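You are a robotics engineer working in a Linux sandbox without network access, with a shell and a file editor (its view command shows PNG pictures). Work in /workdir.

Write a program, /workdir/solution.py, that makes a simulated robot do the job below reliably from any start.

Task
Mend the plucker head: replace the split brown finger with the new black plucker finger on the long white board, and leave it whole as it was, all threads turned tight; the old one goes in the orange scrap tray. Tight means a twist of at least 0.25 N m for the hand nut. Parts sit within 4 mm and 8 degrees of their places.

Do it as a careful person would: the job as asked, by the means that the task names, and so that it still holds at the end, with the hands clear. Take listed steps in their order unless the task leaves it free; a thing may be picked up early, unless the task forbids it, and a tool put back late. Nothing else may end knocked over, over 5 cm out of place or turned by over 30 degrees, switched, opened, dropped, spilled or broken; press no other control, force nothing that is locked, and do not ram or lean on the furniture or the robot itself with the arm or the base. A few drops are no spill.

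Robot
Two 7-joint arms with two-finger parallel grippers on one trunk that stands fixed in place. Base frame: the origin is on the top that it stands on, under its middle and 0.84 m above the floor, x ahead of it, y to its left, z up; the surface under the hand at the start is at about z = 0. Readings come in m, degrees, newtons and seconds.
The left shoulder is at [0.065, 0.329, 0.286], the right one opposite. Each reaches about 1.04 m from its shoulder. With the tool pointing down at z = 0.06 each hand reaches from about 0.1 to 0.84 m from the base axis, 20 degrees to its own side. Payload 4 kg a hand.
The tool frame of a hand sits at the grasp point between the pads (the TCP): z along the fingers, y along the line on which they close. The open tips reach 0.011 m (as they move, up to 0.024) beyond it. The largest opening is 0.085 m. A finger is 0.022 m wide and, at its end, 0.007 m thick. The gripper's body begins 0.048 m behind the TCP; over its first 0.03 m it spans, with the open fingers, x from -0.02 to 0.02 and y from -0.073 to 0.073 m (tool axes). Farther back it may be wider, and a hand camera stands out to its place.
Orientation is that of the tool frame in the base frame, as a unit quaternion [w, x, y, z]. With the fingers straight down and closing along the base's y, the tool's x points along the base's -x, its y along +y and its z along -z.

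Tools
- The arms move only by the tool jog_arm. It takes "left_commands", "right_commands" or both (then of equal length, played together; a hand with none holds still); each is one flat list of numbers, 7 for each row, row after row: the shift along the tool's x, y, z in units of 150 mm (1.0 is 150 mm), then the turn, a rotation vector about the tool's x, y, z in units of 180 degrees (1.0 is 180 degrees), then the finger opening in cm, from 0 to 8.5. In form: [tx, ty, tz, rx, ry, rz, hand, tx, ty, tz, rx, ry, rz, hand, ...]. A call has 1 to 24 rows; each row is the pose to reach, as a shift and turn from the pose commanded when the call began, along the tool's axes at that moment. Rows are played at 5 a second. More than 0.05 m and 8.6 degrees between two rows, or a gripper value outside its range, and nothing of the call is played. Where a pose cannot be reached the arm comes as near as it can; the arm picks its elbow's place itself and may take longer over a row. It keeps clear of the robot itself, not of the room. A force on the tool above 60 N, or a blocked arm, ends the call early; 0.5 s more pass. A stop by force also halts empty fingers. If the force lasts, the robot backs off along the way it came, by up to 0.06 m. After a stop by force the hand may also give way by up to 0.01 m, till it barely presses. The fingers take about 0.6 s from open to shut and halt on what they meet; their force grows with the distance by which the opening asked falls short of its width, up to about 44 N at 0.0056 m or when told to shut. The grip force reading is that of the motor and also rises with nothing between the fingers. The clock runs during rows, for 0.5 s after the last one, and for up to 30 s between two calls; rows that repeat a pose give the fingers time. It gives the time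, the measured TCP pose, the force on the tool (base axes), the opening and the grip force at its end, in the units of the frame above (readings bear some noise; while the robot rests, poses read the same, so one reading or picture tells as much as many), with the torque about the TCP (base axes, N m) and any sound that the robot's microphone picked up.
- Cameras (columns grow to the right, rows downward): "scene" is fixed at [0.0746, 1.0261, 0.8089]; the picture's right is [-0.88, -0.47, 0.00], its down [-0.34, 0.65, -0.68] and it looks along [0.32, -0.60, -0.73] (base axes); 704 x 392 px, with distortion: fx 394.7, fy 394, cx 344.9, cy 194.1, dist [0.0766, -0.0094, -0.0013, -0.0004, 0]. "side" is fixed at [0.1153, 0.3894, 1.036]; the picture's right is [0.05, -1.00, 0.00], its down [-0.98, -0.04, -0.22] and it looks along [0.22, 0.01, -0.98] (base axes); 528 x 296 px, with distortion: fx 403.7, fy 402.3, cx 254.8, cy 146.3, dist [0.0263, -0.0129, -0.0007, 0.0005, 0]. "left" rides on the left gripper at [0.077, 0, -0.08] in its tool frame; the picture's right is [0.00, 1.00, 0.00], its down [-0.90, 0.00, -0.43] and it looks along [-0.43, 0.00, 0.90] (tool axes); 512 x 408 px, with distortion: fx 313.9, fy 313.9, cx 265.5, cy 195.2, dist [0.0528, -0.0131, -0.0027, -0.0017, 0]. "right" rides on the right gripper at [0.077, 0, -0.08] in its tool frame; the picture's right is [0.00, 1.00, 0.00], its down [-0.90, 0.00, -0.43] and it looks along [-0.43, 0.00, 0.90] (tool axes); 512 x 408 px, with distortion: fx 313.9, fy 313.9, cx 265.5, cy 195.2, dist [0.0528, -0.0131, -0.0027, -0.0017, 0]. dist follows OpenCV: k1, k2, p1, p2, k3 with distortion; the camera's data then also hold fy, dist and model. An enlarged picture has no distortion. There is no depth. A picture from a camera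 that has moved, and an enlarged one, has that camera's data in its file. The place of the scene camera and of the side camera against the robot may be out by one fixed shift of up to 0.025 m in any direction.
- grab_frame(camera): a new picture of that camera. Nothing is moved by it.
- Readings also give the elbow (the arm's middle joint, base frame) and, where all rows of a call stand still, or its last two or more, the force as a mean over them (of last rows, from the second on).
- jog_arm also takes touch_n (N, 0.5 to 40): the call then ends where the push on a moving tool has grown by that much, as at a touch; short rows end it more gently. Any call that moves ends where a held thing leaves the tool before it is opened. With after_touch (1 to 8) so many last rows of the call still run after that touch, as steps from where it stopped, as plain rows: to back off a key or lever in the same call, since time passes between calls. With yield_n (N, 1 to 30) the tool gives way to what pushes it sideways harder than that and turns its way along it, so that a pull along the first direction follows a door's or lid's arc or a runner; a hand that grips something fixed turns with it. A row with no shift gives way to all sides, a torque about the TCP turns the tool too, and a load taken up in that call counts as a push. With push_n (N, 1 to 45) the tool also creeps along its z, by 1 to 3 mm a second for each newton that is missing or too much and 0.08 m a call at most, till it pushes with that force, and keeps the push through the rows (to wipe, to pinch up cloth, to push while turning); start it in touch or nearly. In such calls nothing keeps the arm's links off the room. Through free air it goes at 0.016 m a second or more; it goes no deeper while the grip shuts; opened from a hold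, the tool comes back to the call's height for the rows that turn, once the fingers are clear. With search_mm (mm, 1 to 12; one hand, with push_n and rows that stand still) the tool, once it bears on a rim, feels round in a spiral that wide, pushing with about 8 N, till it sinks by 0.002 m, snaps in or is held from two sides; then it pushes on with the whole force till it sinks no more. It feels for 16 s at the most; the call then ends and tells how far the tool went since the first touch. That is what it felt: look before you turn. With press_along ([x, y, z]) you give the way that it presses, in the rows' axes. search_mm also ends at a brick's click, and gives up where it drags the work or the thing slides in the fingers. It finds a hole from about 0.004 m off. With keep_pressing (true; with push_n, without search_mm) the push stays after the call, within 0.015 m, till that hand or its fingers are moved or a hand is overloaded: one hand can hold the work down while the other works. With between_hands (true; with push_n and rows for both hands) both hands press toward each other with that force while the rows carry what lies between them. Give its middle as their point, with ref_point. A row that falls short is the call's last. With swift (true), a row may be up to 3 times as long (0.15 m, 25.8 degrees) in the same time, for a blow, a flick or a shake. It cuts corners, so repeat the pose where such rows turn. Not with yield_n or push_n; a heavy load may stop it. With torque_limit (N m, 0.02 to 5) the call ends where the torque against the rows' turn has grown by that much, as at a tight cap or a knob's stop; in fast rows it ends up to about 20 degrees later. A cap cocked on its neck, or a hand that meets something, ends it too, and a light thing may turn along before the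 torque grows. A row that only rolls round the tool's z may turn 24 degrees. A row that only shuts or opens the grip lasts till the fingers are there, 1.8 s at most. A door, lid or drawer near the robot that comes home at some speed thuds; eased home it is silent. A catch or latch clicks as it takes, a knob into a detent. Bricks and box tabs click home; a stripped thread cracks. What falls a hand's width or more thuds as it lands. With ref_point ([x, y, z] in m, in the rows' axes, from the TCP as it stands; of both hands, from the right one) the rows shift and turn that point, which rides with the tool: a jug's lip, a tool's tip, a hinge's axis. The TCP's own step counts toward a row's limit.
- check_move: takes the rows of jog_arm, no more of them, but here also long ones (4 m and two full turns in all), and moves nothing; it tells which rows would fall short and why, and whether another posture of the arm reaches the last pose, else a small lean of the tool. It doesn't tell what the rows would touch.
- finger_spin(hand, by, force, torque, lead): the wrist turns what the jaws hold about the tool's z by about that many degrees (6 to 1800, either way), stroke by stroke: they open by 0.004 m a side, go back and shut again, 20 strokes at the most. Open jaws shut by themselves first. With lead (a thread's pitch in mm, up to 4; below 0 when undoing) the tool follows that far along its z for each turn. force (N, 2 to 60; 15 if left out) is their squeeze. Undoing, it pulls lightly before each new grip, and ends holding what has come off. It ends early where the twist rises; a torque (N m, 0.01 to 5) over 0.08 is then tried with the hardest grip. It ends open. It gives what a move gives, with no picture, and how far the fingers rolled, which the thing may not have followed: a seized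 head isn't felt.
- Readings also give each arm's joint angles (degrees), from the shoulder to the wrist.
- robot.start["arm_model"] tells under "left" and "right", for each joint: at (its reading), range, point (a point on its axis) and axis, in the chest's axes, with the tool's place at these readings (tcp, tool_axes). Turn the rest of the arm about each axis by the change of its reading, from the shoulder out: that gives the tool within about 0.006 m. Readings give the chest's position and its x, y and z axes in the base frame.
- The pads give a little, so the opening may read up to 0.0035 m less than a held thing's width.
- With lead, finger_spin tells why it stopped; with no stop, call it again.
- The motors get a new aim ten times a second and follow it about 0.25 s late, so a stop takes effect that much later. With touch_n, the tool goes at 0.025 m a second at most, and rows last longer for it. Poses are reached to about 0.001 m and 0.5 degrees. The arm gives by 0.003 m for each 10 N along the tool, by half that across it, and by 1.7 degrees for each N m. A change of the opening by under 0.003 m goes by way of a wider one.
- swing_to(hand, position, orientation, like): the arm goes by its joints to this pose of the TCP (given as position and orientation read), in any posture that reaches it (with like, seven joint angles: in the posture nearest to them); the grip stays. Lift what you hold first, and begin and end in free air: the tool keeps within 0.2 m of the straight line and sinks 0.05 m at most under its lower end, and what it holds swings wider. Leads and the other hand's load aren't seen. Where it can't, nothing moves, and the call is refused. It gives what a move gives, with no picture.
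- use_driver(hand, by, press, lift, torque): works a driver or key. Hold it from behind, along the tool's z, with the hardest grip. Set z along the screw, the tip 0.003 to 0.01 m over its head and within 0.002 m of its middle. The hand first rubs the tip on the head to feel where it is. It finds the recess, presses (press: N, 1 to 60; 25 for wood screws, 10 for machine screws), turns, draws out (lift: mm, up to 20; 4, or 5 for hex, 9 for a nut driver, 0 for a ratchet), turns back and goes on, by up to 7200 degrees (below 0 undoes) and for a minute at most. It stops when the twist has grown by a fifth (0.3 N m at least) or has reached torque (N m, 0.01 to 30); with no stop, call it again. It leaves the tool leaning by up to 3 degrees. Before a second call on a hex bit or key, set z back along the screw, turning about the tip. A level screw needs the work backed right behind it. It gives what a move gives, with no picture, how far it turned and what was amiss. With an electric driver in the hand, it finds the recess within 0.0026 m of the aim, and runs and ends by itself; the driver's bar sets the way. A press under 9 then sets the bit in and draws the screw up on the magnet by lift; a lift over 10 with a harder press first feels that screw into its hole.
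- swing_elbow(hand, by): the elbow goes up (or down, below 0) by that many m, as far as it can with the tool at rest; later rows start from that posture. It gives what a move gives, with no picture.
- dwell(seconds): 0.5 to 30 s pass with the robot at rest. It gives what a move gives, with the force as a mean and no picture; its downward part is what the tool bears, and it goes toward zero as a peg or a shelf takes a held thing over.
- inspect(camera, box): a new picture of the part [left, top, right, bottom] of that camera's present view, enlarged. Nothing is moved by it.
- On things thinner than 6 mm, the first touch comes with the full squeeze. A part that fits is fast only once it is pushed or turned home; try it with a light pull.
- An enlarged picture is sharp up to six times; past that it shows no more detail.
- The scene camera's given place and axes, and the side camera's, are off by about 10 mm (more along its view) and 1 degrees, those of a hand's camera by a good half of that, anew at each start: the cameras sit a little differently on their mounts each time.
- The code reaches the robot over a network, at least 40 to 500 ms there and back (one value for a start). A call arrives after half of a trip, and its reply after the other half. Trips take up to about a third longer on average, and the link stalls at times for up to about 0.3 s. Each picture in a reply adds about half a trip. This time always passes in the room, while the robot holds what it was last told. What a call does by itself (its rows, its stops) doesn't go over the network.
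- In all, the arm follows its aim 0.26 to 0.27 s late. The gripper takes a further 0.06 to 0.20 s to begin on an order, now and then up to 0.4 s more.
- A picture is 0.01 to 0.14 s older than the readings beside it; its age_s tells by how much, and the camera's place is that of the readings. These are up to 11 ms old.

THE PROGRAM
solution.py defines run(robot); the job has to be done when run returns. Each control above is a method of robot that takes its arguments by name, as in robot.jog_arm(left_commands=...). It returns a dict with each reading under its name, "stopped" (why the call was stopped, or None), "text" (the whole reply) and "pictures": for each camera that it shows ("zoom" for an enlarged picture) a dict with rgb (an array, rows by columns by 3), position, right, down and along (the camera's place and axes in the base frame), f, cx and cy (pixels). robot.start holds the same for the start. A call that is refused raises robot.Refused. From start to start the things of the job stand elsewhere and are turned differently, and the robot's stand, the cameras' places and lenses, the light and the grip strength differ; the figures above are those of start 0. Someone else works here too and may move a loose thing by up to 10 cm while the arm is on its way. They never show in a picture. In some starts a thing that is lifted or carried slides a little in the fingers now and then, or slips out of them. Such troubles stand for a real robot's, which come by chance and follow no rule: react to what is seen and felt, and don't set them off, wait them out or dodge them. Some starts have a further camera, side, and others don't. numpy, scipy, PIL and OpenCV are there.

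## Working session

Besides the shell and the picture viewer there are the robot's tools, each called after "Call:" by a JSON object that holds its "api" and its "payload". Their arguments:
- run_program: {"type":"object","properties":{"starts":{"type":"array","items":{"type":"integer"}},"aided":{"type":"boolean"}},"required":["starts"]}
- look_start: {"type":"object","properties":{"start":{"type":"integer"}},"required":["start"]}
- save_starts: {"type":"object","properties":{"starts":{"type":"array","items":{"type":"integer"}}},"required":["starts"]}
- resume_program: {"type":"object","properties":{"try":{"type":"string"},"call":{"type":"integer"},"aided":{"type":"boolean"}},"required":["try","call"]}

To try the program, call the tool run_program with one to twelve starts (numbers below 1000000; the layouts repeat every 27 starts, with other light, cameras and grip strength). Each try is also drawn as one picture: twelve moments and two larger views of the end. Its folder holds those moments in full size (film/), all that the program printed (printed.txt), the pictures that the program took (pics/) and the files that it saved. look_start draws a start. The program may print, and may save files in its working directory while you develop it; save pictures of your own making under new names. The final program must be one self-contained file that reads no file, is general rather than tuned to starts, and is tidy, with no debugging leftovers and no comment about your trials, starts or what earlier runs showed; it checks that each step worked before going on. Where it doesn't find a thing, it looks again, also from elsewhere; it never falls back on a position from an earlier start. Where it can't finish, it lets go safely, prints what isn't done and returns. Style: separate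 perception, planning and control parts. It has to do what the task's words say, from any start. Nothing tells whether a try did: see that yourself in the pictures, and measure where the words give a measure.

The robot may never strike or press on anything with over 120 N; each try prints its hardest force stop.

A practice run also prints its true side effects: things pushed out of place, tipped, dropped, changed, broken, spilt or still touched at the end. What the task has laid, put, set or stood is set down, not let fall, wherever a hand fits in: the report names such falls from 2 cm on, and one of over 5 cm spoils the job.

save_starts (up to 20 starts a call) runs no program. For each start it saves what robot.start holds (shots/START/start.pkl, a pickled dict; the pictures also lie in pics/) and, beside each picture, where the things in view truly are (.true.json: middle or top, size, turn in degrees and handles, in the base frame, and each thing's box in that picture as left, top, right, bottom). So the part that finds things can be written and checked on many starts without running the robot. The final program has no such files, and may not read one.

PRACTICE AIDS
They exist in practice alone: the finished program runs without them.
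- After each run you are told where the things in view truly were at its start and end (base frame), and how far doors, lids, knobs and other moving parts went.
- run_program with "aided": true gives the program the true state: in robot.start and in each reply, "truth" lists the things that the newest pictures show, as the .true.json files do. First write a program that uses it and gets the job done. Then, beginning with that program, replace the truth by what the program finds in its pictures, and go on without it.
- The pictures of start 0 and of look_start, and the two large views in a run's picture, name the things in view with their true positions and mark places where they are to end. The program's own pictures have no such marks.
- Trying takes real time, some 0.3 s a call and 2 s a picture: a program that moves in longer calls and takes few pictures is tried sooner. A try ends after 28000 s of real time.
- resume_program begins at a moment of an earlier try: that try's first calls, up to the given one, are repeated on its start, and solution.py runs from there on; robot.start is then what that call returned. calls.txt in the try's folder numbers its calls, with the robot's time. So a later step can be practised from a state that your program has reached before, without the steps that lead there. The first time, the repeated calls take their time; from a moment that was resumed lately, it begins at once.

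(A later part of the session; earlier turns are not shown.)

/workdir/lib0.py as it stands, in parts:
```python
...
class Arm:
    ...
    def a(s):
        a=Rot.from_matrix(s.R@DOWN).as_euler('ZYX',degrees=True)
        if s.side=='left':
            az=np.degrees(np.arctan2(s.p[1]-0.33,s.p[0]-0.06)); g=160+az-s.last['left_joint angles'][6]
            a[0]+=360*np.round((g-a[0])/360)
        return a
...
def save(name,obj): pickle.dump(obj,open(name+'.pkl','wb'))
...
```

Call:
{"api": "run_program", "payload": {"starts": [0,1,2,3,5,7,9,13], "aided": true}}

```text
start 0: the program ran to its end; ended at 44 s after 37 calls; force stops 0; side effects: plucker finger5 is still touched; picture: runs/010_start0/film.png
truly, at the start (base frame, m): black plucker finger middle [0.396, 0.267, 0.064], turned -90.0 degrees; black plucker finger middle [0.433, 0.304, 0.064], turned -90.0 degrees; black plucker finger middle [0.433, 0.356, 0.064], turned -90.0 degrees; black plucker finger middle [0.396, 0.393, 0.064], turned -90.0 degrees; black plucker finger middle [0.344, 0.393, 0.064], turned -90.0 degrees; black plucker finger middle [0.299, 0.186, 0.049], turned -97.0 degrees; black plucker finger middle [0.307, 0.304, 0.064], turned -90.0 degrees; black plucker finger middle [0.344, 0.267, 0.064], turned -90.0 degrees; finger plate middle [0.37, 0.33, 0.069], turned -90.0 degrees; hand nut middle [0.37, 0.33, 0.1], turned -90.0 degrees; split brown finger middle [0.307, 0.356, 0.064], turned -90.0 degrees; plucker scrap top [0.34, 0.77, 0.018], turned -90.0 degrees; spice jar middle [0.58, 0.37, 0.54], turned -90.0 degrees; spray bottle trigger middle [0.613, 0.07, 0.225], turned to -0.0 degrees (shut 0.0, open 20.0); measuring jug middle [0.51, -0.07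, 0.073], turned -90.0 degrees; plucker hub middle [0.37, 0.33, 0.061], turned -90.0 degrees
truly, at the end (base frame, m): black plucker finger middle [0.396, 0.267, 0.064], turned -90.0 degrees; black plucker finger middle [0.433, 0.304, 0.064], turned -90.0 degrees; black plucker finger middle [0.433, 0.356, 0.064], turned -90.0 degrees; black plucker finger middle [0.396, 0.393, 0.064], turned -90.0 degrees; black plucker finger middle [0.344, 0.393, 0.064], turned -90.0 degrees; black plucker finger middle [0.33, 0.2, 0.139], turned 17.0 degrees; black plucker finger middle [0.307, 0.304, 0.064], turned -90.0 degrees; black plucker finger middle [0.344, 0.267, 0.064], turned -90.0 degrees; finger plate middle [0.37, 0.33, 0.069], turned -90.0 degrees; hand nut middle [0.37, 0.33, 0.1], turned -90.0 degrees; split brown finger middle [0.307, 0.356, 0.064], turned -90.0 degrees; plucker scrap top [0.34, 0.77, 0.018], turned -90.0 degrees; plucker hub middle [0.37, 0.33, 0.061], turned -90.0 degrees; long white board middle [0.33, 0.47, 0.014], turned -90.0 degrees; tomato middle [0.27, -0.18, 0.029], turned 0.0 degrees; steel pan middle [0.32, -0.27, 0.05], turned -90.0 degrees
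truly, parts that move: spray bottle trigger turns from 0 (shut) to 20 (open) degrees: -0 at the start, -0 to -0 on the way, -0 at the end
swing | t 8.2 rt 5 p [0.3197, 0.4003, 0.2395] a [89.9 -0.1  0.2] F [-0.5, -0.1, -0.7] M [0.01, 0.02, 0.0] w 0.0852 gf 0.1 J [-4, 0, 10, 120, 0, 60, 105]  
## survey t 20.3 w 0.0852 ([0.299, 0.186, 0.049], 'tilt', 0, 'yaw', -97.0, 'rel', array([ -2.3, 144.7, 230.4])) None 
## pre t 22.2 w 0.0396 ([0.299, 0.186, 0.049], 'tilt', 0, 'yaw', -97.0, 'rel', array([  0.5,   0.2, 106.7])) None 
## at t 24.4 w 0.0396 ([0.299, 0.186, 0.049], 'tilt', 0, 'yaw', -97.0, 'rel', array([ 0.3, -0.6, 16.6])) None 
## shut t 25.9 w 0.0175 ([0.299, 0.185, 0.049], 'tilt', 2, 'yaw', -97.0, 'rel', array([ 1. ,  0.4, 16.2])) None 
## lift t 27.3 w 0.0175 ([0.3, 0.185, 0.079], 'tilt', 2, 'yaw', -97.0, 'rel', array([ 0.4,  0.8, 15.9])) None 
## lift2 t 29.2 w 0.0175 ([0.298, 0.186, 0.138], 'tilt', 2, 'yaw', -97.0, 'rel', array([-0.3, -0.2, 16.2])) None 
## carry t 33.8 w 0.0175 ([0.33, 0.5, 0.139], 'tilt', 1, 'yaw', 21.0, 'rel', array([-0.1,  0.1, 16.5])) None 
## carry t 36.8 w 0.0175 ([0.33, 0.2, 0.138], 'tilt', 1, 'yaw', 20.0, 'rel', array([ 0.2,  0.4, 16.4])) None 
## carry t 40.3 w 0.017 ([0.33, 0.5, 0.14], 'tilt', 0, 'yaw', 17.0, 'rel', array([ 0.1, -0.2, 16.2])) None 
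## carry t 43.9 w 0.017 ([0.33, 0.2, 0.139], 'tilt', 1, 'yaw', 17.0, 'rel', array([ 1.1, -0.1, 16.7])) None

start 1: the program ran to its end; ended at 45 s after 37 calls; force stops 0; side effects: plucker finger5 is still touched; picture: runs/010_start1/film.png
truly, at the start (base frame, m): black plucker finger middle [0.396, 0.267, 0.064], turned -90.0 degrees; black plucker finger middle [0.433, 0.304, 0.064], turned -90.0 degrees; black plucker finger middle [0.433, 0.356, 0.064], turned -90.0 degrees; black plucker finger middle [0.396, 0.393, 0.064], turned -90.0 degrees; black plucker finger middle [0.344, 0.393, 0.064], turned -90.0 degrees; black plucker finger middle [0.477, 0.182, 0.049], turned 72.0 degrees; black plucker finger middle [0.307, 0.304, 0.064], turned -90.0 degrees; black plucker finger middle [0.344, 0.267, 0.064], turned -90.0 degrees; finger plate middle [0.37, 0.33, 0.069], turned -90.0 degrees; hand nut middle [0.37, 0.33, 0.1], turned -90.0 degrees; split brown finger middle [0.307, 0.356, 0.064], turned -90.0 degrees; plucker scrap top [0.34, 0.77, 0.018], turned -90.0 degrees; spray bottle trigger middle [0.613, 0.07, 0.225], turned to -0.0 degrees (shut 0.0, open 20.0); food box middle [0.58, 0.0, 0.52], turned -90.0 degrees; measuring jug middle [0.51, -0.07, 0.073], turned -90.0 degrees; lid middle [0.58, 0.0, 0.549], turned -90.0 degrees
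truly, at the end (base frame, m): black plucker finger middle [0.396, 0.267, 0.064], turned -90.0 degrees; black plucker finger middle [0.433, 0.304, 0.064], turned -90.0 degrees; black plucker finger middle [0.433, 0.356, 0.064], turned -90.0 degrees; black plucker finger middle [0.396, 0.393, 0.064], turned -90.0 degrees; black plucker finger middle [0.344, 0.393, 0.064], turned -90.0 degrees; black plucker finger middle [0.33, 0.209, 0.142], turned -178.0 degrees; black plucker finger middle [0.307, 0.304, 0.064], turned -90.0 degrees; black plucker finger middle [0.344, 0.267, 0.064], turned -90.0 degrees; finger plate middle [0.37, 0.33, 0.069], turned -90.0 degrees; hand nut middle [0.37, 0.33, 0.1], turned -90.0 degrees; split brown finger middle [0.307, 0.356, 0.064], turned -90.0 degrees; plucker scrap top [0.34, 0.77, 0.018], turned -90.0 degrees; plucker hub middle [0.37, 0.33, 0.061], turned -90.0 degrees; long white board middle [0.33, 0.47, 0.014], turned -90.0 degrees; tomato middle [0.27, -0.18, 0.029], turned 0.0 degrees; steel pan middle [0.32, -0.27, 0.05], turned -90.0 degrees
truly, parts that move: spray bottle trigger turns from 0 (shut) to 20 (open) degrees: -0 at the start, -0 to -0 on the way, -0 at the end
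swing | t 14.3 rt 9 p [0.3196, 0.4005, 0.2402] a [90.2 -0.2 -0. ] F [-0.5, 0.0, -0.2] M [0.01, 0.01, -0.03] w 0.0854 gf 0.0 J [-41, 0, -25, 119, 0, 60, 105]  
## survey t 25.6 w 0.0854 ([0.477, 0.182, 0.049], 'tilt', 0, 'yaw', 72.0, 'rel', array([176.4, 145.8, 233. ])) None stops so far: 1
## pre t 27.7 w 0.0411 ([0.477, 0.182, 0.049], 'tilt', 0, 'yaw', 72.0, 'rel', array([-29.8,   2.2,  98.5])) None stops so far: 1
## at t 29.6 w 0.0411 ([0.477, 0.182, 0.049], 'tilt', 0, 'yaw', 72.0, 'rel', array([ 3.2, -0.1, 17. ])) None stops so far: 1
## shut t 30.9 w 0.0174 ([0.477, 0.182, 0.049], 'tilt', 1, 'yaw', 72.0, 'rel', array([ 3.1, -0.4, 16.9])) None stops so far: 1
## lift t 32.0 w 0.0174 ([0.478, 0.182, 0.079], 'tilt', 1, 'yaw', 72.0, 'rel', array([ 3.4,  0.2, 16.7])) None stops so far: 1
## lift2 t 33.6 w 0.0174 ([0.477, 0.181, 0.139], 'tilt', 1, 'yaw', 72.0, 'rel', array([ 3.3, -0.1, 17. ])) None stops so far: 1
## carry t 37.3 w 0.0174 ([0.331, 0.51, 0.141], 'tilt', 1, 'yaw', -178.0, 'rel', array([ 2.9, -0. , 16.8])) None stops so far: 1
## carry t 39.9 w 0.0174 ([0.33, 0.209, 0.139], 'tilt', 1, 'yaw', -179.0, 'rel', array([ 3.4,  0.1, 16.9])) None stops so far: 1
## carry t 42.4 w 0.0174 ([0.328, 0.511, 0.141], 'tilt', 1, 'yaw', -178.0, 'rel', array([ 3.5,  0.4, 16.5])) None stops so far: 1
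## carry t 45.0 w 0.0174 ([0.33, 0.208, 0.142], 'tilt', 1, 'yaw', -178.0, 'rel', array([ 2.8,  0.1, 17. ])) None stops so far: 1

start 2: the program ran to its end; ended at 41 s after 37 calls; force stops 0; side effects: none; picture: runs/010_start2/film.png
truly, at the start (base frame, m): black plucker finger middle [0.396, 0.267, 0.064], turned -90.0 degrees; black plucker finger middle [0.433, 0.304, 0.064], turned -90.0 degrees; black plucker finger middle [0.433, 0.356, 0.064], turned -90.0 degrees; black plucker finger middle [0.396, 0.393, 0.064], turned -90.0 degrees; black plucker finger middle [0.344, 0.393, 0.064], turned -90.0 degrees; black plucker finger middle [0.299, 0.181, 0.049], turned 40.0 degrees; black plucker finger middle [0.307, 0.304, 0.064], turned -90.0 degrees; black plucker finger middle [0.344, 0.267, 0.064], turned -90.0 degrees; finger plate middle [0.37, 0.33, 0.069], turned -90.0 degrees; hand nut middle [0.37, 0.33, 0.1], turned -90.0 degrees; split brown finger middle [0.307, 0.356, 0.064], turned -90.0 degrees; plucker scrap top [0.34, 0.77, 0.018], turned -90.0 degrees; spray bottle trigger middle [0.613, 0.07, 0.225], turned to -0.0 degrees (shut 0.0, open 20.0); spice jar middle [0.58, 0.37, 0.54], turned -90.0 degrees; spice jar middle [0.58, 0.27, 0.54], turned -90.0 degrees; measuring jug middle [0.51, -0.07, 0.073], turned -90.0 degrees
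truly, at the end (base frame, m): black plucker finger middle [0.396, 0.267, 0.064], turned -90.0 degrees; black plucker finger middle [0.433, 0.304, 0.064], turned -90.0 degrees; black plucker finger middle [0.433, 0.356, 0.064], turned -90.0 degrees; black plucker finger middle [0.396, 0.393, 0.064], turned -90.0 degrees; black plucker finger middle [0.344, 0.393, 0.064], turned -90.0 degrees; black plucker finger middle [0.289, 0.135, 0.025], turned -25.0 degrees; black plucker finger middle [0.307, 0.304, 0.064], turned -90.0 degrees; black plucker finger middle [0.344, 0.267, 0.064], turned -90.0 degrees; finger plate middle [0.37, 0.33, 0.069], turned -90.0 degrees; hand nut middle [0.37, 0.33, 0.1], turned -90.0 degrees; split brown finger middle [0.307, 0.356, 0.064], turned -90.0 degrees; plucker scrap top [0.34, 0.77, 0.018], turned -90.0 degrees; plucker hub middle [0.37, 0.33, 0.061], turned -90.0 degrees; long white board middle [0.33, 0.47, 0.014], turned -90.0 degrees; tomato middle [0.27, -0.18, 0.029], turned 0.0 degrees; steel pan middle [0.32, -0.27, 0.05], turned -90.0 degrees
truly, parts that move: spray bottle trigger turns from 0 (shut) to 20 (open) degrees: -0 at the start, -0 to -0 on the way, -0 at the end
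swing | t 8.4 rt 5 p [0.3199, 0.4002, 0.2398] a [89.8  0.   0.2] F [-0.2, 0.5, 0.7] M [0.01, 0.0, 0.01] w 0.085 gf 0.0 J [-7, 0, 8, 120, 0, 60, 105]  
## survey t 20.3 w 0.085 ([0.299, 0.181, 0.049], 'tilt', 0, 'yaw', 40.0, 'rel', array([ -0.5, 148.2, 231.2])) None 
## pre t 22.3 w 0.0405 ([0.299, 0.181, 0.049], 'tilt', 0, 'yaw', 40.0, 'rel', array([ -0.2,  -0. , 106.2])) None 
## at t 24.4 w 0.0405 ([0.299, 0.181, 0.049], 'tilt', 0, 'yaw', 40.0, 'rel', array([-0.2,  1.1, 15.5])) None 
## shut t 25.9 w 0.0178 ([0.3, 0.182, 0.049], 'tilt', 3, 'yaw', 40.0, 'rel', array([ 0.3, -0.1, 15.6])) None 
## lift t 27.1 w 0.0178 ([0.299, 0.182, 0.08], 'tilt', 3, 'yaw', 40.0, 'rel', array([-0.1, -0.9, 15.4])) None 
## lift2 t 28.8 w 0.0054 ([0.293, 0.157, 0.046], 'tilt', 41, 'yaw', 43.0, 'rel', array([  8.2,  23.5, 109.5])) None 
## carry t 29.9 w 0.0 ([0.289, 0.135, 0.025], 'tilt', 98, 'yaw', -25.0, 'rel', array([ 16.7,  44.1, 129.9])) stopped in row 2 (left hand): the held thing left the tool; the commanded pose is now the measured one stopped in row 2 (left hand): the held thing left the tool; the commanded pose is now the measured one
## carry t 34.4 w 0.0 ([0.289, 0.135, 0.025], 'tilt', 98, 'yaw', -25.0, 'rel', array([-64.5, -41.9, 130.3])) None 
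## carry t 37.2 w 0.0 ([0.289, 0.135, 0.025], 'tilt', 98, 'yaw', -25.0, 'rel', array([-365.1,  -39.1,  130.2])) None 
## carry t 40.6 w 0.0 ([0.289, 0.135, 0.025], 'tilt', 98, 'yaw', -25.0, 'rel', array([-65. , -42.7, 128.6])) None

start 3: the program ran to its end; ended at 54 s after 37 calls; force stops 0; side effects: plucker base was pushed out of place; plucker finger5 is still touched; picture: runs/010_start3/film.png
truly, at the start (base frame, m): black plucker finger middle [0.396, 0.267, 0.064], turned -90.0 degrees; black plucker finger middle [0.433, 0.304, 0.064], turned -90.0 degrees; black plucker finger middle [0.433, 0.356, 0.064], turned -90.0 degrees; black plucker finger middle [0.396, 0.393, 0.064], turned -90.0 degrees; black plucker finger middle [0.344, 0.393, 0.064], turned -90.0 degrees; black plucker finger middle [0.414, 0.153, 0.049], turned 100.0 degrees; black plucker finger middle [0.307, 0.304, 0.064], turned -90.0 degrees; black plucker finger middle [0.344, 0.267, 0.064], turned -90.0 degrees; finger plate middle [0.37, 0.33, 0.069], turned -90.0 degrees; hand nut middle [0.37, 0.33, 0.1], turned -90.0 degrees; split brown finger middle [0.307, 0.356, 0.064], turned -90.0 degrees; plucker scrap top [0.34, 0.77, 0.018], turned -90.0 degrees; measuring jug middle [0.51, -0.07, 0.073], turned -90.0 degrees; food box middle [0.58, 0.0, 0.52], turned -90.0 degrees; spice jar middle [0.58, 0.37, 0.54], turned -90.0 degrees; lid middle [0.58, 0.0, 0.549], turned -90.0 degrees
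truly, at the end (base frame, m): black plucker finger middle [0.369, 0.339, 0.064], turned -81.0 degrees; black plucker finger middle [0.4, 0.381, 0.064], turned -81.0 degrees; black plucker finger middle [0.392, 0.432, 0.064], turned -81.0 degrees; black plucker finger middle [0.35, 0.463, 0.064], turned -81.0 degrees; black plucker finger middle [0.299, 0.455, 0.064], turned -81.0 degrees; black plucker finger middle [0.33, 0.2, 0.136], turned -155.0 degrees; black plucker finger middle [0.276, 0.362, 0.064], turned -81.0 degrees; black plucker finger middle [0.318, 0.331, 0.064], turned -81.0 degrees; finger plate middle [0.334, 0.397, 0.069], turned -81.0 degrees; hand nut middle [0.334, 0.397, 0.1], turned 15.0 degrees; split brown finger middle [0.268, 0.413, 0.064], turned -81.0 degrees; plucker scrap top [0.34, 0.77, 0.018], turned -90.0 degrees; plucker hub middle [0.334, 0.397, 0.061], turned -81.0 degrees; long white board middle [0.33, 0.47, 0.014], turned -90.0 degrees; tomato middle [0.27, -0.18, 0.029], turned 0.0 degrees; steel pan middle [0.32, -0.27, 0.05], turned -90.0 degrees
swing | t 15.5 rt 10 p [0.3202, 0.4002, 0.2406] a [90.2 -0.1  0.1] F [-0.7, -0.1, 0.0] M [0.01, 0.03, -0.03] w 0.0849 gf 0.1 J [-12, 0, 2, 120, 0, 60, 104]  
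## survey t 28.7 w 0.0849 ([0.414, 0.153, 0.049], 'tilt', 0, 'yaw', 100.0, 'rel', array([113.5, 177.8, 231.4])) None 
## pre t 31.7 w 0.0406 ([0.414, 0.153, 0.049], 'tilt', 0, 'yaw', 100.0, 'rel', array([-15.1,  -1.7, 106.2])) None 
## at t 33.8 w 0.0406 ([0.414, 0.153, 0.049], 'tilt', 0, 'yaw', 100.0, 'rel', array([ 2.4,  1.8, 13.3])) None 
## shut t 36.0 w 0.0178 ([0.415, 0.155, 0.049], 'tilt', 3, 'yaw', 100.0, 'rel', array([ 2.2, -0.5, 13.3])) None 
## lift t 37.4 w 0.0178 ([0.415, 0.152, 0.082], 'tilt', 3, 'yaw', 100.0, 'rel', array([ 2.1, -0.4, 13.7])) None 
## lift2 t 39.0 w 0.0178 ([0.414, 0.155, 0.142], 'tilt', 4, 'yaw', 100.0, 'rel', array([ 2.7, -0.7, 13.1])) None 
## carry t 43.1 w 0.0179 ([0.392, 0.432, 0.064], 'tilt', 0, 'yaw', -81.0, 'rel', array([-82.4,  62. ,  78.2])) None 
## carry t 46.5 w 0.0172 ([0.392, 0.432, 0.064], 'tilt', 0, 'yaw', -81.0, 'rel', array([213.4,  59.2, 130.9])) None 
## carry t 49.9 w 0.0172 ([0.392, 0.432, 0.064], 'tilt', 0, 'yaw', -81.0, 'rel', array([-84.1,  64.6,  76.1])) None 
## carry t 53.3 w 0.0172 ([0.392, 0.432, 0.064], 'tilt', 0, 'yaw', -81.0, 'rel', array([211.8,  63. , 131.1])) None

start 5: the program ran to its end; ended at 39 s after 37 calls; force stops 0; side effects: plucker base was pushed out of place; picture: runs/010_start5/film.png
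truly, at the start (base frame, m): black plucker finger middle [0.396, 0.267, 0.064], turned -90.0 degrees; black plucker finger middle [0.433, 0.304, 0.064], turned -90.0 degrees; black plucker finger middle [0.433, 0.356, 0.064], turned -90.0 degrees; black plucker finger middle [0.396, 0.393, 0.064], turned -90.0 degrees; black plucker finger middle [0.344, 0.393, 0.064], turned -90.0 degrees; black plucker finger middle [0.429, 0.091, 0.049], turned -129.0 degrees; black plucker finger middle [0.307, 0.304, 0.064], turned -90.0 degrees; black plucker finger middle [0.344, 0.267, 0.064], turned -90.0 degrees; finger plate middle [0.37, 0.33, 0.069], turned -90.0 degrees; hand nut middle [0.37, 0.33, 0.1], turned -90.0 degrees; split brown finger middle [0.307, 0.356, 0.064], turned -90.0 degrees; plucker scrap top [0.34, 0.77, 0.018], turned -90.0 degrees; spray bottle trigger middle [0.613, 0.07, 0.225], turned to -0.0 degrees (shut 0.0, open 20.0); food box middle [0.58, 0.0, 0.52], turned -90.0 degrees; spice jar middle [0.58, 0.37, 0.54], turned -90.0 degrees; lid middle [0.58, 0.0, 0.549], turned -90.0 degrees
truly, at the end (base frame, m): black plucker finger middle [0.371, 0.355, 0.064], turned -77.0 degrees; black plucker finger middle [0.399, 0.399, 0.064], turned -77.0 degrees; black plucker finger middle [0.388, 0.45, 0.064], turned -77.0 degrees; black plucker finger middle [0.344, 0.478, 0.064], turned -78.0 degrees; black plucker finger middle [0.293, 0.467, 0.064], turned -77.0 degrees; black plucker finger middle [0.323, 0.489, 0.064], turned 126.0 degrees; black plucker finger middle [0.276, 0.372, 0.064], turned -77.0 degrees; black plucker finger middle [0.32, 0.344, 0.064], turned -77.0 degrees; finger plate middle [0.332, 0.411, 0.069], turned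 -77.0 degrees; hand nut middle [0.332, 0.411, 0.1], turned 17.0 degrees; split brown finger middle [0.265, 0.423, 0.064], turned -77.0 degrees; plucker scrap top [0.34, 0.77, 0.018], turned -90.0 degrees; plucker hub middle [0.332, 0.411, 0.061], turned -77.0 degrees; long white board middle [0.33, 0.47, 0.014], turned -90.0 degrees; tomato middle [0.27, -0.18, 0.029], turned 0.0 degrees; steel pan middle [0.32, -0.27, 0.05], turned -90.0 degrees
truly, parts that move: spray bottle trigger turns from 0 (shut) to 20 (open) degrees: -0 at the start, -0 to -0 on the way, -0 at the end
swing | t 7.5 rt 5 p [0.3198, 0.3997, 0.2403] a [89.9  0.   0. ] F [0.4, -0.9, -0.7] M [0.01, -0.03, -0.02] w 0.0852 gf 0.0 J [-4, 0, 10, 120, 0, 60, 105]  
## survey t 18.5 w 0.0852 ([0.429, 0.091, 0.049], 'tilt', 0, 'yaw', -129.0, 'rel', array([130.6, 238.2, 229.4])) None 
## pre t 21.0 w 0.04 ([0.429, 0.091, 0.049], 'tilt', 0, 'yaw', -129.0, 'rel', array([-19.1,  -0.3, 100.2])) None 
## at t 22.8 w 0.04 ([0.429, 0.091, 0.049], 'tilt', 0, 'yaw', -129.0, 'rel', array([ 1.1, -0.2, 19.8])) None 
## shut t 24.2 w 0.0172 ([0.429, 0.091, 0.049], 'tilt', 0, 'yaw', -129.0, 'rel', array([ 1.1, -0.4, 20.1])) None 
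## lift t 25.3 w 0.0172 ([0.43, 0.093, 0.075], 'tilt', 0, 'yaw', -128.0, 'rel', array([ 0.9, -0.3, 20.4])) None 
## lift2 t 26.7 w 0.0172 ([0.427, 0.089, 0.135], 'tilt', 1, 'yaw', -128.0, 'rel', array([ 0.7,  0.7, 19.5])) None 
## carry t 30.8 w 0.0172 ([0.388, 0.45, 0.064], 'tilt', 0, 'yaw', -77.0, 'rel', array([-72.1,  57.8,  76.3])) None 
## carry t 33.3 w 0.0167 ([0.388, 0.45, 0.064], 'tilt', 0, 'yaw', -77.0, 'rel', array([220.4,  55.3, 149.9])) None 
## carry t 35.9 w 0.0 ([0.388, 0.45, 0.064], 'tilt', 0, 'yaw', -77.0, 'rel', array([-62.9,  60.8,  77.6])) stopped in row 8 (left hand): the held thing left the tool; the commanded pose is now the measured one stopped in row 8 (left hand): the held thing left the tool; the commanded pose is now the measured one
## carry t 39.1 w 0.0 ([0.388, 0.45, 0.064], 'tilt', 0, 'yaw', -77.0, 'rel', array([221. ,  58.9, 149.1])) None

start 7: the program ran to its end; ended at 52 s after 37 calls; force stops 0; side effects: plucker finger5 is still touched; picture: runs/010_start7/film.png
truly, at the start (base frame, m): black plucker finger middle [0.396, 0.267, 0.064], turned -90.0 degrees; black plucker finger middle [0.433, 0.304, 0.064], turned -90.0 degrees; black plucker finger middle [0.433, 0.356, 0.064], turned -90.0 degrees; black plucker finger middle [0.396, 0.393, 0.064], turned -90.0 degrees; black plucker finger middle [0.344, 0.393, 0.064], turned -90.0 degrees; black plucker finger middle [0.229, 0.341, 0.049], turned -92.0 degrees; black plucker finger middle [0.307, 0.304, 0.064], turned -90.0 degrees; black plucker finger middle [0.344, 0.267, 0.064], turned -90.0 degrees; finger plate middle [0.37, 0.33, 0.069], turned -90.0 degrees; hand nut middle [0.37, 0.33, 0.1], turned -90.0 degrees; split brown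 finger middle [0.307, 0.356, 0.064], turned -90.0 degrees; plucker scrap top [0.34, 0.77, 0.018], turned -90.0 degrees; spice jar middle [0.58, 0.37, 0.54], turned -90.0 degrees; measuring jug middle [0.51, -0.07, 0.073], turned -90.0 degrees; spice jar middle [0.58, 0.27, 0.54], turned -90.0 degrees; spray bottle middle [0.65, 0.07, 0.135], turned 0.0 degrees
truly, at the end (base frame, m): black plucker finger middle [0.396, 0.267, 0.064], turned -90.0 degrees; black plucker finger middle [0.433, 0.304, 0.064], turned -90.0 degrees; black plucker finger middle [0.433, 0.356, 0.064], turned -90.0 degrees; black plucker finger middle [0.396, 0.393, 0.064], turned -90.0 degrees; black plucker finger middle [0.344, 0.393, 0.064], turned -90.0 degrees; black plucker finger middle [0.328, 0.194, 0.141], turned -5.0 degrees; black plucker finger middle [0.307, 0.304, 0.064], turned -90.0 degrees; black plucker finger middle [0.344, 0.267, 0.064], turned -90.0 degrees; finger plate middle [0.37, 0.33, 0.069], turned -90.0 degrees; hand nut middle [0.37, 0.33, 0.1], turned -90.0 degrees; split brown finger middle [0.307, 0.356, 0.064], turned -90.0 degrees; plucker scrap top [0.34, 0.77, 0.018], turned -90.0 degrees; plucker hub middle [0.37, 0.33, 0.061], turned -90.0 degrees; long white board middle [0.33, 0.47, 0.014], turned -90.0 degrees; tomato middle [0.27, -0.18, 0.029], turned 0.0 degrees; steel pan middle [0.32, -0.27, 0.05], turned -90.0 degrees
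swing | t 15.8 rt 10 p [0.3204, 0.4004, 0.2404] a [90.1 -0.   0.2] F [-0.1, 0.9, 0.4] M [0.0, -0.01, 0.01] w 0.085 gf 0.1 J [6, -1, 21, 120, 0, 60, 104]  
## survey t 28.3 w 0.085 ([0.229, 0.341, 0.049], 'tilt', 0, 'yaw', -92.0, 'rel', array([-71. , -10.4, 231.4])) None 
## pre t 30.0 w 0.0402 ([0.229, 0.341, 0.049], 'tilt', 0, 'yaw', -92.0, 'rel', array([ 23.2,  -0.5, 101.7])) None 
## at t 32.3 w 0.0402 ([0.229, 0.341, 0.049], 'tilt', 0, 'yaw', -92.0, 'rel', array([-2.8, -0.2, 17. ])) None 
## shut t 33.8 w 0.0176 ([0.229, 0.341, 0.049], 'tilt', 1, 'yaw', -92.0, 'rel', array([-2.9, -0.1, 17.3])) None 
## lift t 35.1 w 0.0176 ([0.229, 0.341, 0.078], 'tilt', 1, 'yaw', -92.0, 'rel', array([-2.6,  0. , 17.6])) None 
## lift2 t 36.9 w 0.0176 ([0.227, 0.341, 0.139], 'tilt', 1, 'yaw', -92.0, 'rel', array([-3.3,  0.6, 17.2])) None 
## carry t 40.2 w 0.0176 ([0.331, 0.492, 0.138], 'tilt', 1, 'yaw', -6.0, 'rel', array([-3.4, -0.1, 17.2])) None 
## carry t 44.0 w 0.0176 ([0.329, 0.192, 0.138], 'tilt', 0, 'yaw', -6.0, 'rel', array([-3. ,  0.8, 16.9])) None 
## carry t 47.5 w 0.0176 ([0.333, 0.491, 0.14], 'tilt', 1, 'yaw', -5.0, 'rel', array([-3.2,  0.1, 16.5])) None 
## carry t 51.0 w 0.0176 ([0.328, 0.194, 0.141], 'tilt', 1, 'yaw', -5.0, 'rel', array([-2.3, -0.1, 16.9])) None

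start 9: the program ran to its end; ended at 67 s after 37 calls; force stops 0; side effects: plucker finger5 is still touched; picture: runs/010_start9/film.png
truly, at the start (base frame, m): black plucker finger middle [0.396, 0.267, 0.064], turned -90.0 degrees; black plucker finger middle [0.433, 0.304, 0.064], turned -90.0 degrees; black plucker finger middle [0.433, 0.356, 0.064], turned -90.0 degrees; black plucker finger middle [0.396, 0.393, 0.064], turned -90.0 degrees; black plucker finger middle [0.344, 0.393, 0.064], turned -90.0 degrees; black plucker finger middle [0.286, 0.132, 0.049], turned -159.0 degrees; black plucker finger middle [0.307, 0.304, 0.064], turned -90.0 degrees; black plucker finger middle [0.344, 0.267, 0.064], turned -90.0 degrees; finger plate middle [0.37, 0.33, 0.069], turned -90.0 degrees; hand nut middle [0.37, 0.33, 0.1], turned -90.0 degrees; split brown finger middle [0.307, 0.356, 0.064], turned -90.0 degrees; plucker scrap top [0.34, 0.77, 0.018], turned -90.0 degrees; spray bottle trigger middle [0.613, 0.07, 0.225], turned to -0.0 degrees (shut 0.0, open 20.0); measuring jug middle [0.51, -0.07, 0.073], turned -90.0 degrees; spice jar middle [0.58, 0.37, 0.54], turned -90.0 degrees; spray bottle middle [0.65, 0.07, 0.135], turned 0.0 degrees
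truly, at the end (base frame, m): black plucker finger middle [0.396, 0.267, 0.064], turned -90.0 degrees; black plucker finger middle [0.433, 0.304, 0.064], turned -90.0 degrees; black plucker finger middle [0.433, 0.356, 0.064], turned -90.0 degrees; black plucker finger middle [0.396, 0.393, 0.064], turned -90.0 degrees; black plucker finger middle [0.344, 0.393, 0.064], turned -90.0 degrees; black plucker finger middle [0.329, 0.2, 0.14], turned -27.0 degrees; black plucker finger middle [0.307, 0.304, 0.064], turned -90.0 degrees; black plucker finger middle [0.344, 0.267, 0.064], turned -90.0 degrees; finger plate middle [0.37, 0.33, 0.069], turned -90.0 degrees; hand nut middle [0.37, 0.33, 0.1], turned -90.0 degrees; split brown finger middle [0.307, 0.356, 0.064], turned -90.0 degrees; plucker scrap top [0.34, 0.77, 0.018], turned -90.0 degrees; plucker hub middle [0.37, 0.33, 0.061], turned -90.0 degrees; long white board middle [0.33, 0.47, 0.014], turned -90.0 degrees; tomato middle [0.27, -0.18, 0.029], turned 0.0 degrees; steel pan middle [0.32, -0.27, 0.05], turned -90.0 degrees
truly, parts that move: spray bottle trigger turns from 0 (shut) to 20 (open) degrees: -0 at the start, -0 to -0 on the way, -0 at the end
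swing | t 17.5 rt 11 p [0.32, 0.4002, 0.2401] a [90.2 -0.1  0.1] F [-0.6, 0.3, 0.6] M [-0.02, -0.01, -0.03] w 0.0853 gf 0.0 J [-19, 0, -4, 120, 0, 60, 105]  
## survey t 33.0 w 0.0853 ([0.286, 0.132, 0.049], 'tilt', 0, 'yaw', -159.0, 'rel', array([-11.9, 197.6, 232.7])) None 
## pre t 35.9 w 0.0406 ([0.286, 0.132, 0.049], 'tilt', 0, 'yaw', -159.0, 'rel', array([ -1.8,  -1.5, 105.7])) None 
## at t 39.2 w 0.0406 ([0.286, 0.132, 0.049], 'tilt', 0, 'yaw', -159.0, 'rel', array([ 1.3,  2.4, 14.6])) None 
## shut t 41.4 w 0.018 ([0.288, 0.134, 0.049], 'tilt', 4, 'yaw', -158.0, 'rel', array([ 1.4, -0.4, 15.2])) None 
## lift t 43.5 w 0.018 ([0.288, 0.131, 0.082], 'tilt', 4, 'yaw', -159.0, 'rel', array([ 0.4, -0.6, 14.8])) None 
## lift2 t 46.4 w 0.018 ([0.287, 0.133, 0.139], 'tilt', 4, 'yaw', -159.0, 'rel', array([ 1.6, -0.4, 15.4])) None 
## carry t 51.6 w 0.018 ([0.328, 0.5, 0.141], 'tilt', 4, 'yaw', -27.0, 'rel', array([ 1.4,  0.3, 14.3])) None 
## carry t 56.1 w 0.018 ([0.332, 0.202, 0.141], 'tilt', 4, 'yaw', -27.0, 'rel', array([ 1.3, -0.7, 15.3])) None 
## carry t 60.7 w 0.018 ([0.33, 0.501, 0.139], 'tilt', 4, 'yaw', -27.0, 'rel', array([ 0.9, -0.1, 14.7])) None 
## carry t 65.5 w 0.018 ([0.329, 0.2, 0.14], 'tilt', 4, 'yaw', -27.0, 'rel', array([ 0.9, -0.6, 15.1])) None

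start 13: the program ran to its end; ended at 54 s after 37 calls; force stops 0; side effects: plucker finger5 is still touched; picture: runs/010_start13/film.png
truly, at the start (base frame, m): black plucker finger middle [0.396, 0.267, 0.064], turned -90.0 degrees; black plucker finger middle [0.433, 0.304, 0.064], turned -90.0 degrees; black plucker finger middle [0.433, 0.356, 0.064], turned -90.0 degrees; black plucker finger middle [0.396, 0.393, 0.064], turned -90.0 degrees; black plucker finger middle [0.344, 0.393, 0.064], turned -90.0 degrees; black plucker finger middle [0.299, 0.165, 0.049], turned 98.0 degrees; black plucker finger middle [0.307, 0.304, 0.064], turned -90.0 degrees; black plucker finger middle [0.344, 0.267, 0.064], turned -90.0 degrees; finger plate middle [0.37, 0.33, 0.069], turned -90.0 degrees; hand nut middle [0.37, 0.33, 0.1], turned -90.0 degrees; split brown finger middle [0.307, 0.356, 0.064], turned -90.0 degrees; plucker scrap top [0.34, 0.77, 0.018], turned -90.0 degrees; measuring jug middle [0.51, -0.07, 0.073], turned -90.0 degrees; spice jar middle [0.58, 0.37, 0.54], turned -90.0 degrees; food box middle [0.58, 0.0, 0.52], turned -90.0 degrees; plucker hub middle [0.37, 0.33, 0.061], turned -90.0 degrees
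truly, at the end (base frame, m): black plucker finger middle [0.396, 0.267, 0.064], turned -90.0 degrees; black plucker finger middle [0.433, 0.304, 0.064], turned -90.0 degrees; black plucker finger middle [0.433, 0.356, 0.064], turned -90.0 degrees; black plucker finger middle [0.396, 0.393, 0.064], turned -90.0 degrees; black plucker finger middle [0.344, 0.393, 0.064], turned -90.0 degrees; black plucker finger middle [0.334, 0.201, 0.14], turned -137.0 degrees; black plucker finger middle [0.307, 0.304, 0.064], turned -90.0 degrees; black plucker finger middle [0.344, 0.267, 0.064], turned -90.0 degrees; finger plate middle [0.37, 0.33, 0.069], turned -90.0 degrees; hand nut middle [0.37, 0.33, 0.1], turned -90.0 degrees; split brown finger middle [0.307, 0.356, 0.064], turned -90.0 degrees; plucker hub middle [0.37, 0.33, 0.061], turned -90.0 degrees; long white board middle [0.33, 0.47, 0.014], turned -90.0 degrees; tomato middle [0.27, -0.18, 0.029], turned 0.0 degrees; spray bottle trigger middle [0.613, 0.07, 0.225], turned to -0.0 degrees (shut 0.0, open 20.0); steel pan middle [0.32, -0.27, 0.05], turned -90.0 degrees
truly, parts that move: spray bottle trigger turns from 0 (shut) to 20 (open) degrees: -0 at the start, -0 to -0 on the way, -0 at the end
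swing | t 8.6 rt 6 p [0.32, 0.3999, 0.2399] a [90.2 -0.1  0.1] F [0.9, 0.2, 0.2] M [0.02, -0.04, 0.02] w 0.0852 gf 0.1 J [-7, 0, 7, 120, 0, 60, 104]  
## survey t 23.5 w 0.0852 ([0.299, 0.165, 0.049], 'tilt', 0, 'yaw', 98.0, 'rel', array([  0.3, 165.5, 229.8])) None 
## pre t 26.1 w 0.0404 ([0.299, 0.165, 0.049], 'tilt', 0, 'yaw', 98.0, 'rel', array([  1.7,  -3. , 105.1])) None 
## at t 29.2 w 0.0404 ([0.299, 0.165, 0.049], 'tilt', 0, 'yaw', 98.0, 'rel', array([-2.3,  1.1, 14.7])) None 
## shut t 31.3 w 0.0177 ([0.3, 0.166, 0.049], 'tilt', 3, 'yaw', 98.0, 'rel', array([-2.2, -0.1, 15.3])) None 
## lift t 33.2 w 0.0177 ([0.297, 0.169, 0.081], 'tilt', 3, 'yaw', 98.0, 'rel', array([-2.1, -0.6, 15. ])) None 
## lift2 t 35.8 w 0.0177 ([0.296, 0.165, 0.14], 'tilt', 2, 'yaw', 98.0, 'rel', array([-2.7, -0.7, 15.4])) None 
## carry t 40.8 w 0.0177 ([0.334, 0.5, 0.14], 'tilt', 3, 'yaw', -137.0, 'rel', array([-2.6, -0.4, 14.3])) None 
## carry t 44.4 w 0.0177 ([0.329, 0.193, 0.139], 'tilt', 3, 'yaw', -137.0, 'rel', array([-2.7, -0.6, 15.3])) None 
## carry t 48.2 w 0.0177 ([0.327, 0.497, 0.142], 'tilt', 3, 'yaw', -137.0, 'rel', array([-3. ,  0.1, 14.2])) None 
## carry t 52.5 w 0.0177 ([0.334, 0.201, 0.14], 'tilt', 3, 'yaw', -137.0, 'rel', array([-2.5, -0. , 14.8])) None
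```

```bash
cd /workdir; python3 - <<'E'
import pickle, numpy as np
from PIL import Image
np.set_printoptions(suppress=True,precision=1,linewidth=200)
ims=[]
for s in (0,1,9,13):
    out=pickle.load(open(f'runs/010_start{s}/out.pkl','rb'))
    print(s,out[0]['pic']['f'],out[0]['pic']['rgb'].shape,out[0]['pic']['dist'],[ (d['R'].T@(d['pic']['position']-d['p'])*1000-[77,0,-80]).round(1).tolist() for d in out])
    ims+= [d['pic']['rgb'] for d in out if d['tag'] in('survey',)]+[d['zoom'] for d in out if 'zoom' in d][:3]
M=Image.new('RGB',(512*4,410*4))
for i,im in enumerate(ims): M.paste(Image.fromarray(im),((i%4)*512,(i//4)*410))
M.save('tmp/a.png')
E
```

```text
0 313.9 (408, 512, 3) [ 0.1 -0.  -0.  -0.   0. ] [[0.9, -0.2, -0.7], [1.0, -0.5, -0.6], [0.7, 0.2, -0.7], [0.5, 0.8, -0.1], [-0.6, 0.8, -0.3], [0.7, 0.6, 0.1], [0.6, 0.4, -0.5], [1.2, 0.7, -0.1], [1.2, 0.8, -0.4], [1.2, 0.5, 0.0], [0.7, 0.2, -0.6], [-1.2, 0.6, -0.4], [-1.0, 0.5, -0.6], [-1.2, 0.5, -0.3], [-0.9, 0.5, -0.4]]
1 313.9 (408, 512, 3) [ 0.1 -0.  -0.  -0.   0. ] [[0.9, -0.5, -0.3], [0.7, -0.3, -0.5], [0.6, 0.6, -0.5], [0.2, 0.8, -0.6], [-0.6, 0.6, -0.2], [0.1, 1.1, -0.2], [0.6, 0.7, -0.6], [0.4, 1.0, -0.2], [0.4, 0.7, -0.3], [0.5, 0.7, 0.1], [0.7, 1.1, -0.4], [-1.0, 0.3, -0.7], [-0.7, 0.2, -0.9], [-1.0, 0.4, -0.8], [-0.7, 0.3, -0.6]]
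9 313.9 (408, 512, 3) [ 0.1 -0.  -0.  -0.   0. ] [[0.1, 1.0, -0.2], [-0.7, 0.8, -0.7], [-0.9, 1.2, 0.1], [-0.5, 0.3, -0.1], [-0.9, -0.9, -0.3], [-0.6, -0.1, -0.3], [-1.1, -0.1, -0.6], [-0.5, 0.6, -0.8], [-0.4, 0.8, -0.4], [-1.0, 1.3, 0.2], [-0.3, 1.0, 0.0], [-0.4, -0.2, -0.6], [-0.1, -1.1, 0.1], [-0.6, -0.7, -0.4], [-0.4, -0.7, -0.4]]
13 313.9 (408, 512, 3) [ 0.1 -0.  -0.  -0.   0. ] [[0.8, -0.1, -0.4], [0.3, 0.2, -0.4], [0.3, 0.9, -0.6], [0.3, 0.8, -0.2], [-1.0, 1.1, -0.5], [0.2, 1.4, -0.1], [0.0, 0.4, -1.7], [0.2, 0.4, -0.8], [0.4, 0.6, -0.3], [0.6, 0.5, 0.3], [0.7, 0.4, -0.1], [-1.4, 0.1, -0.7], [-1.1, -0.0, 0.1], [-1.2, 0.4, -0.6], [-1.0, 0.7, -0.1]]Traceback (most recent call last):
  File "<stdin>", line 10, in <module>
    arr = obj.__array_interface__
          ^^^^^^^^^^^^^^^^^^^^^^^
AttributeError: 'dict' object has no attribute '__array_interface__'
```

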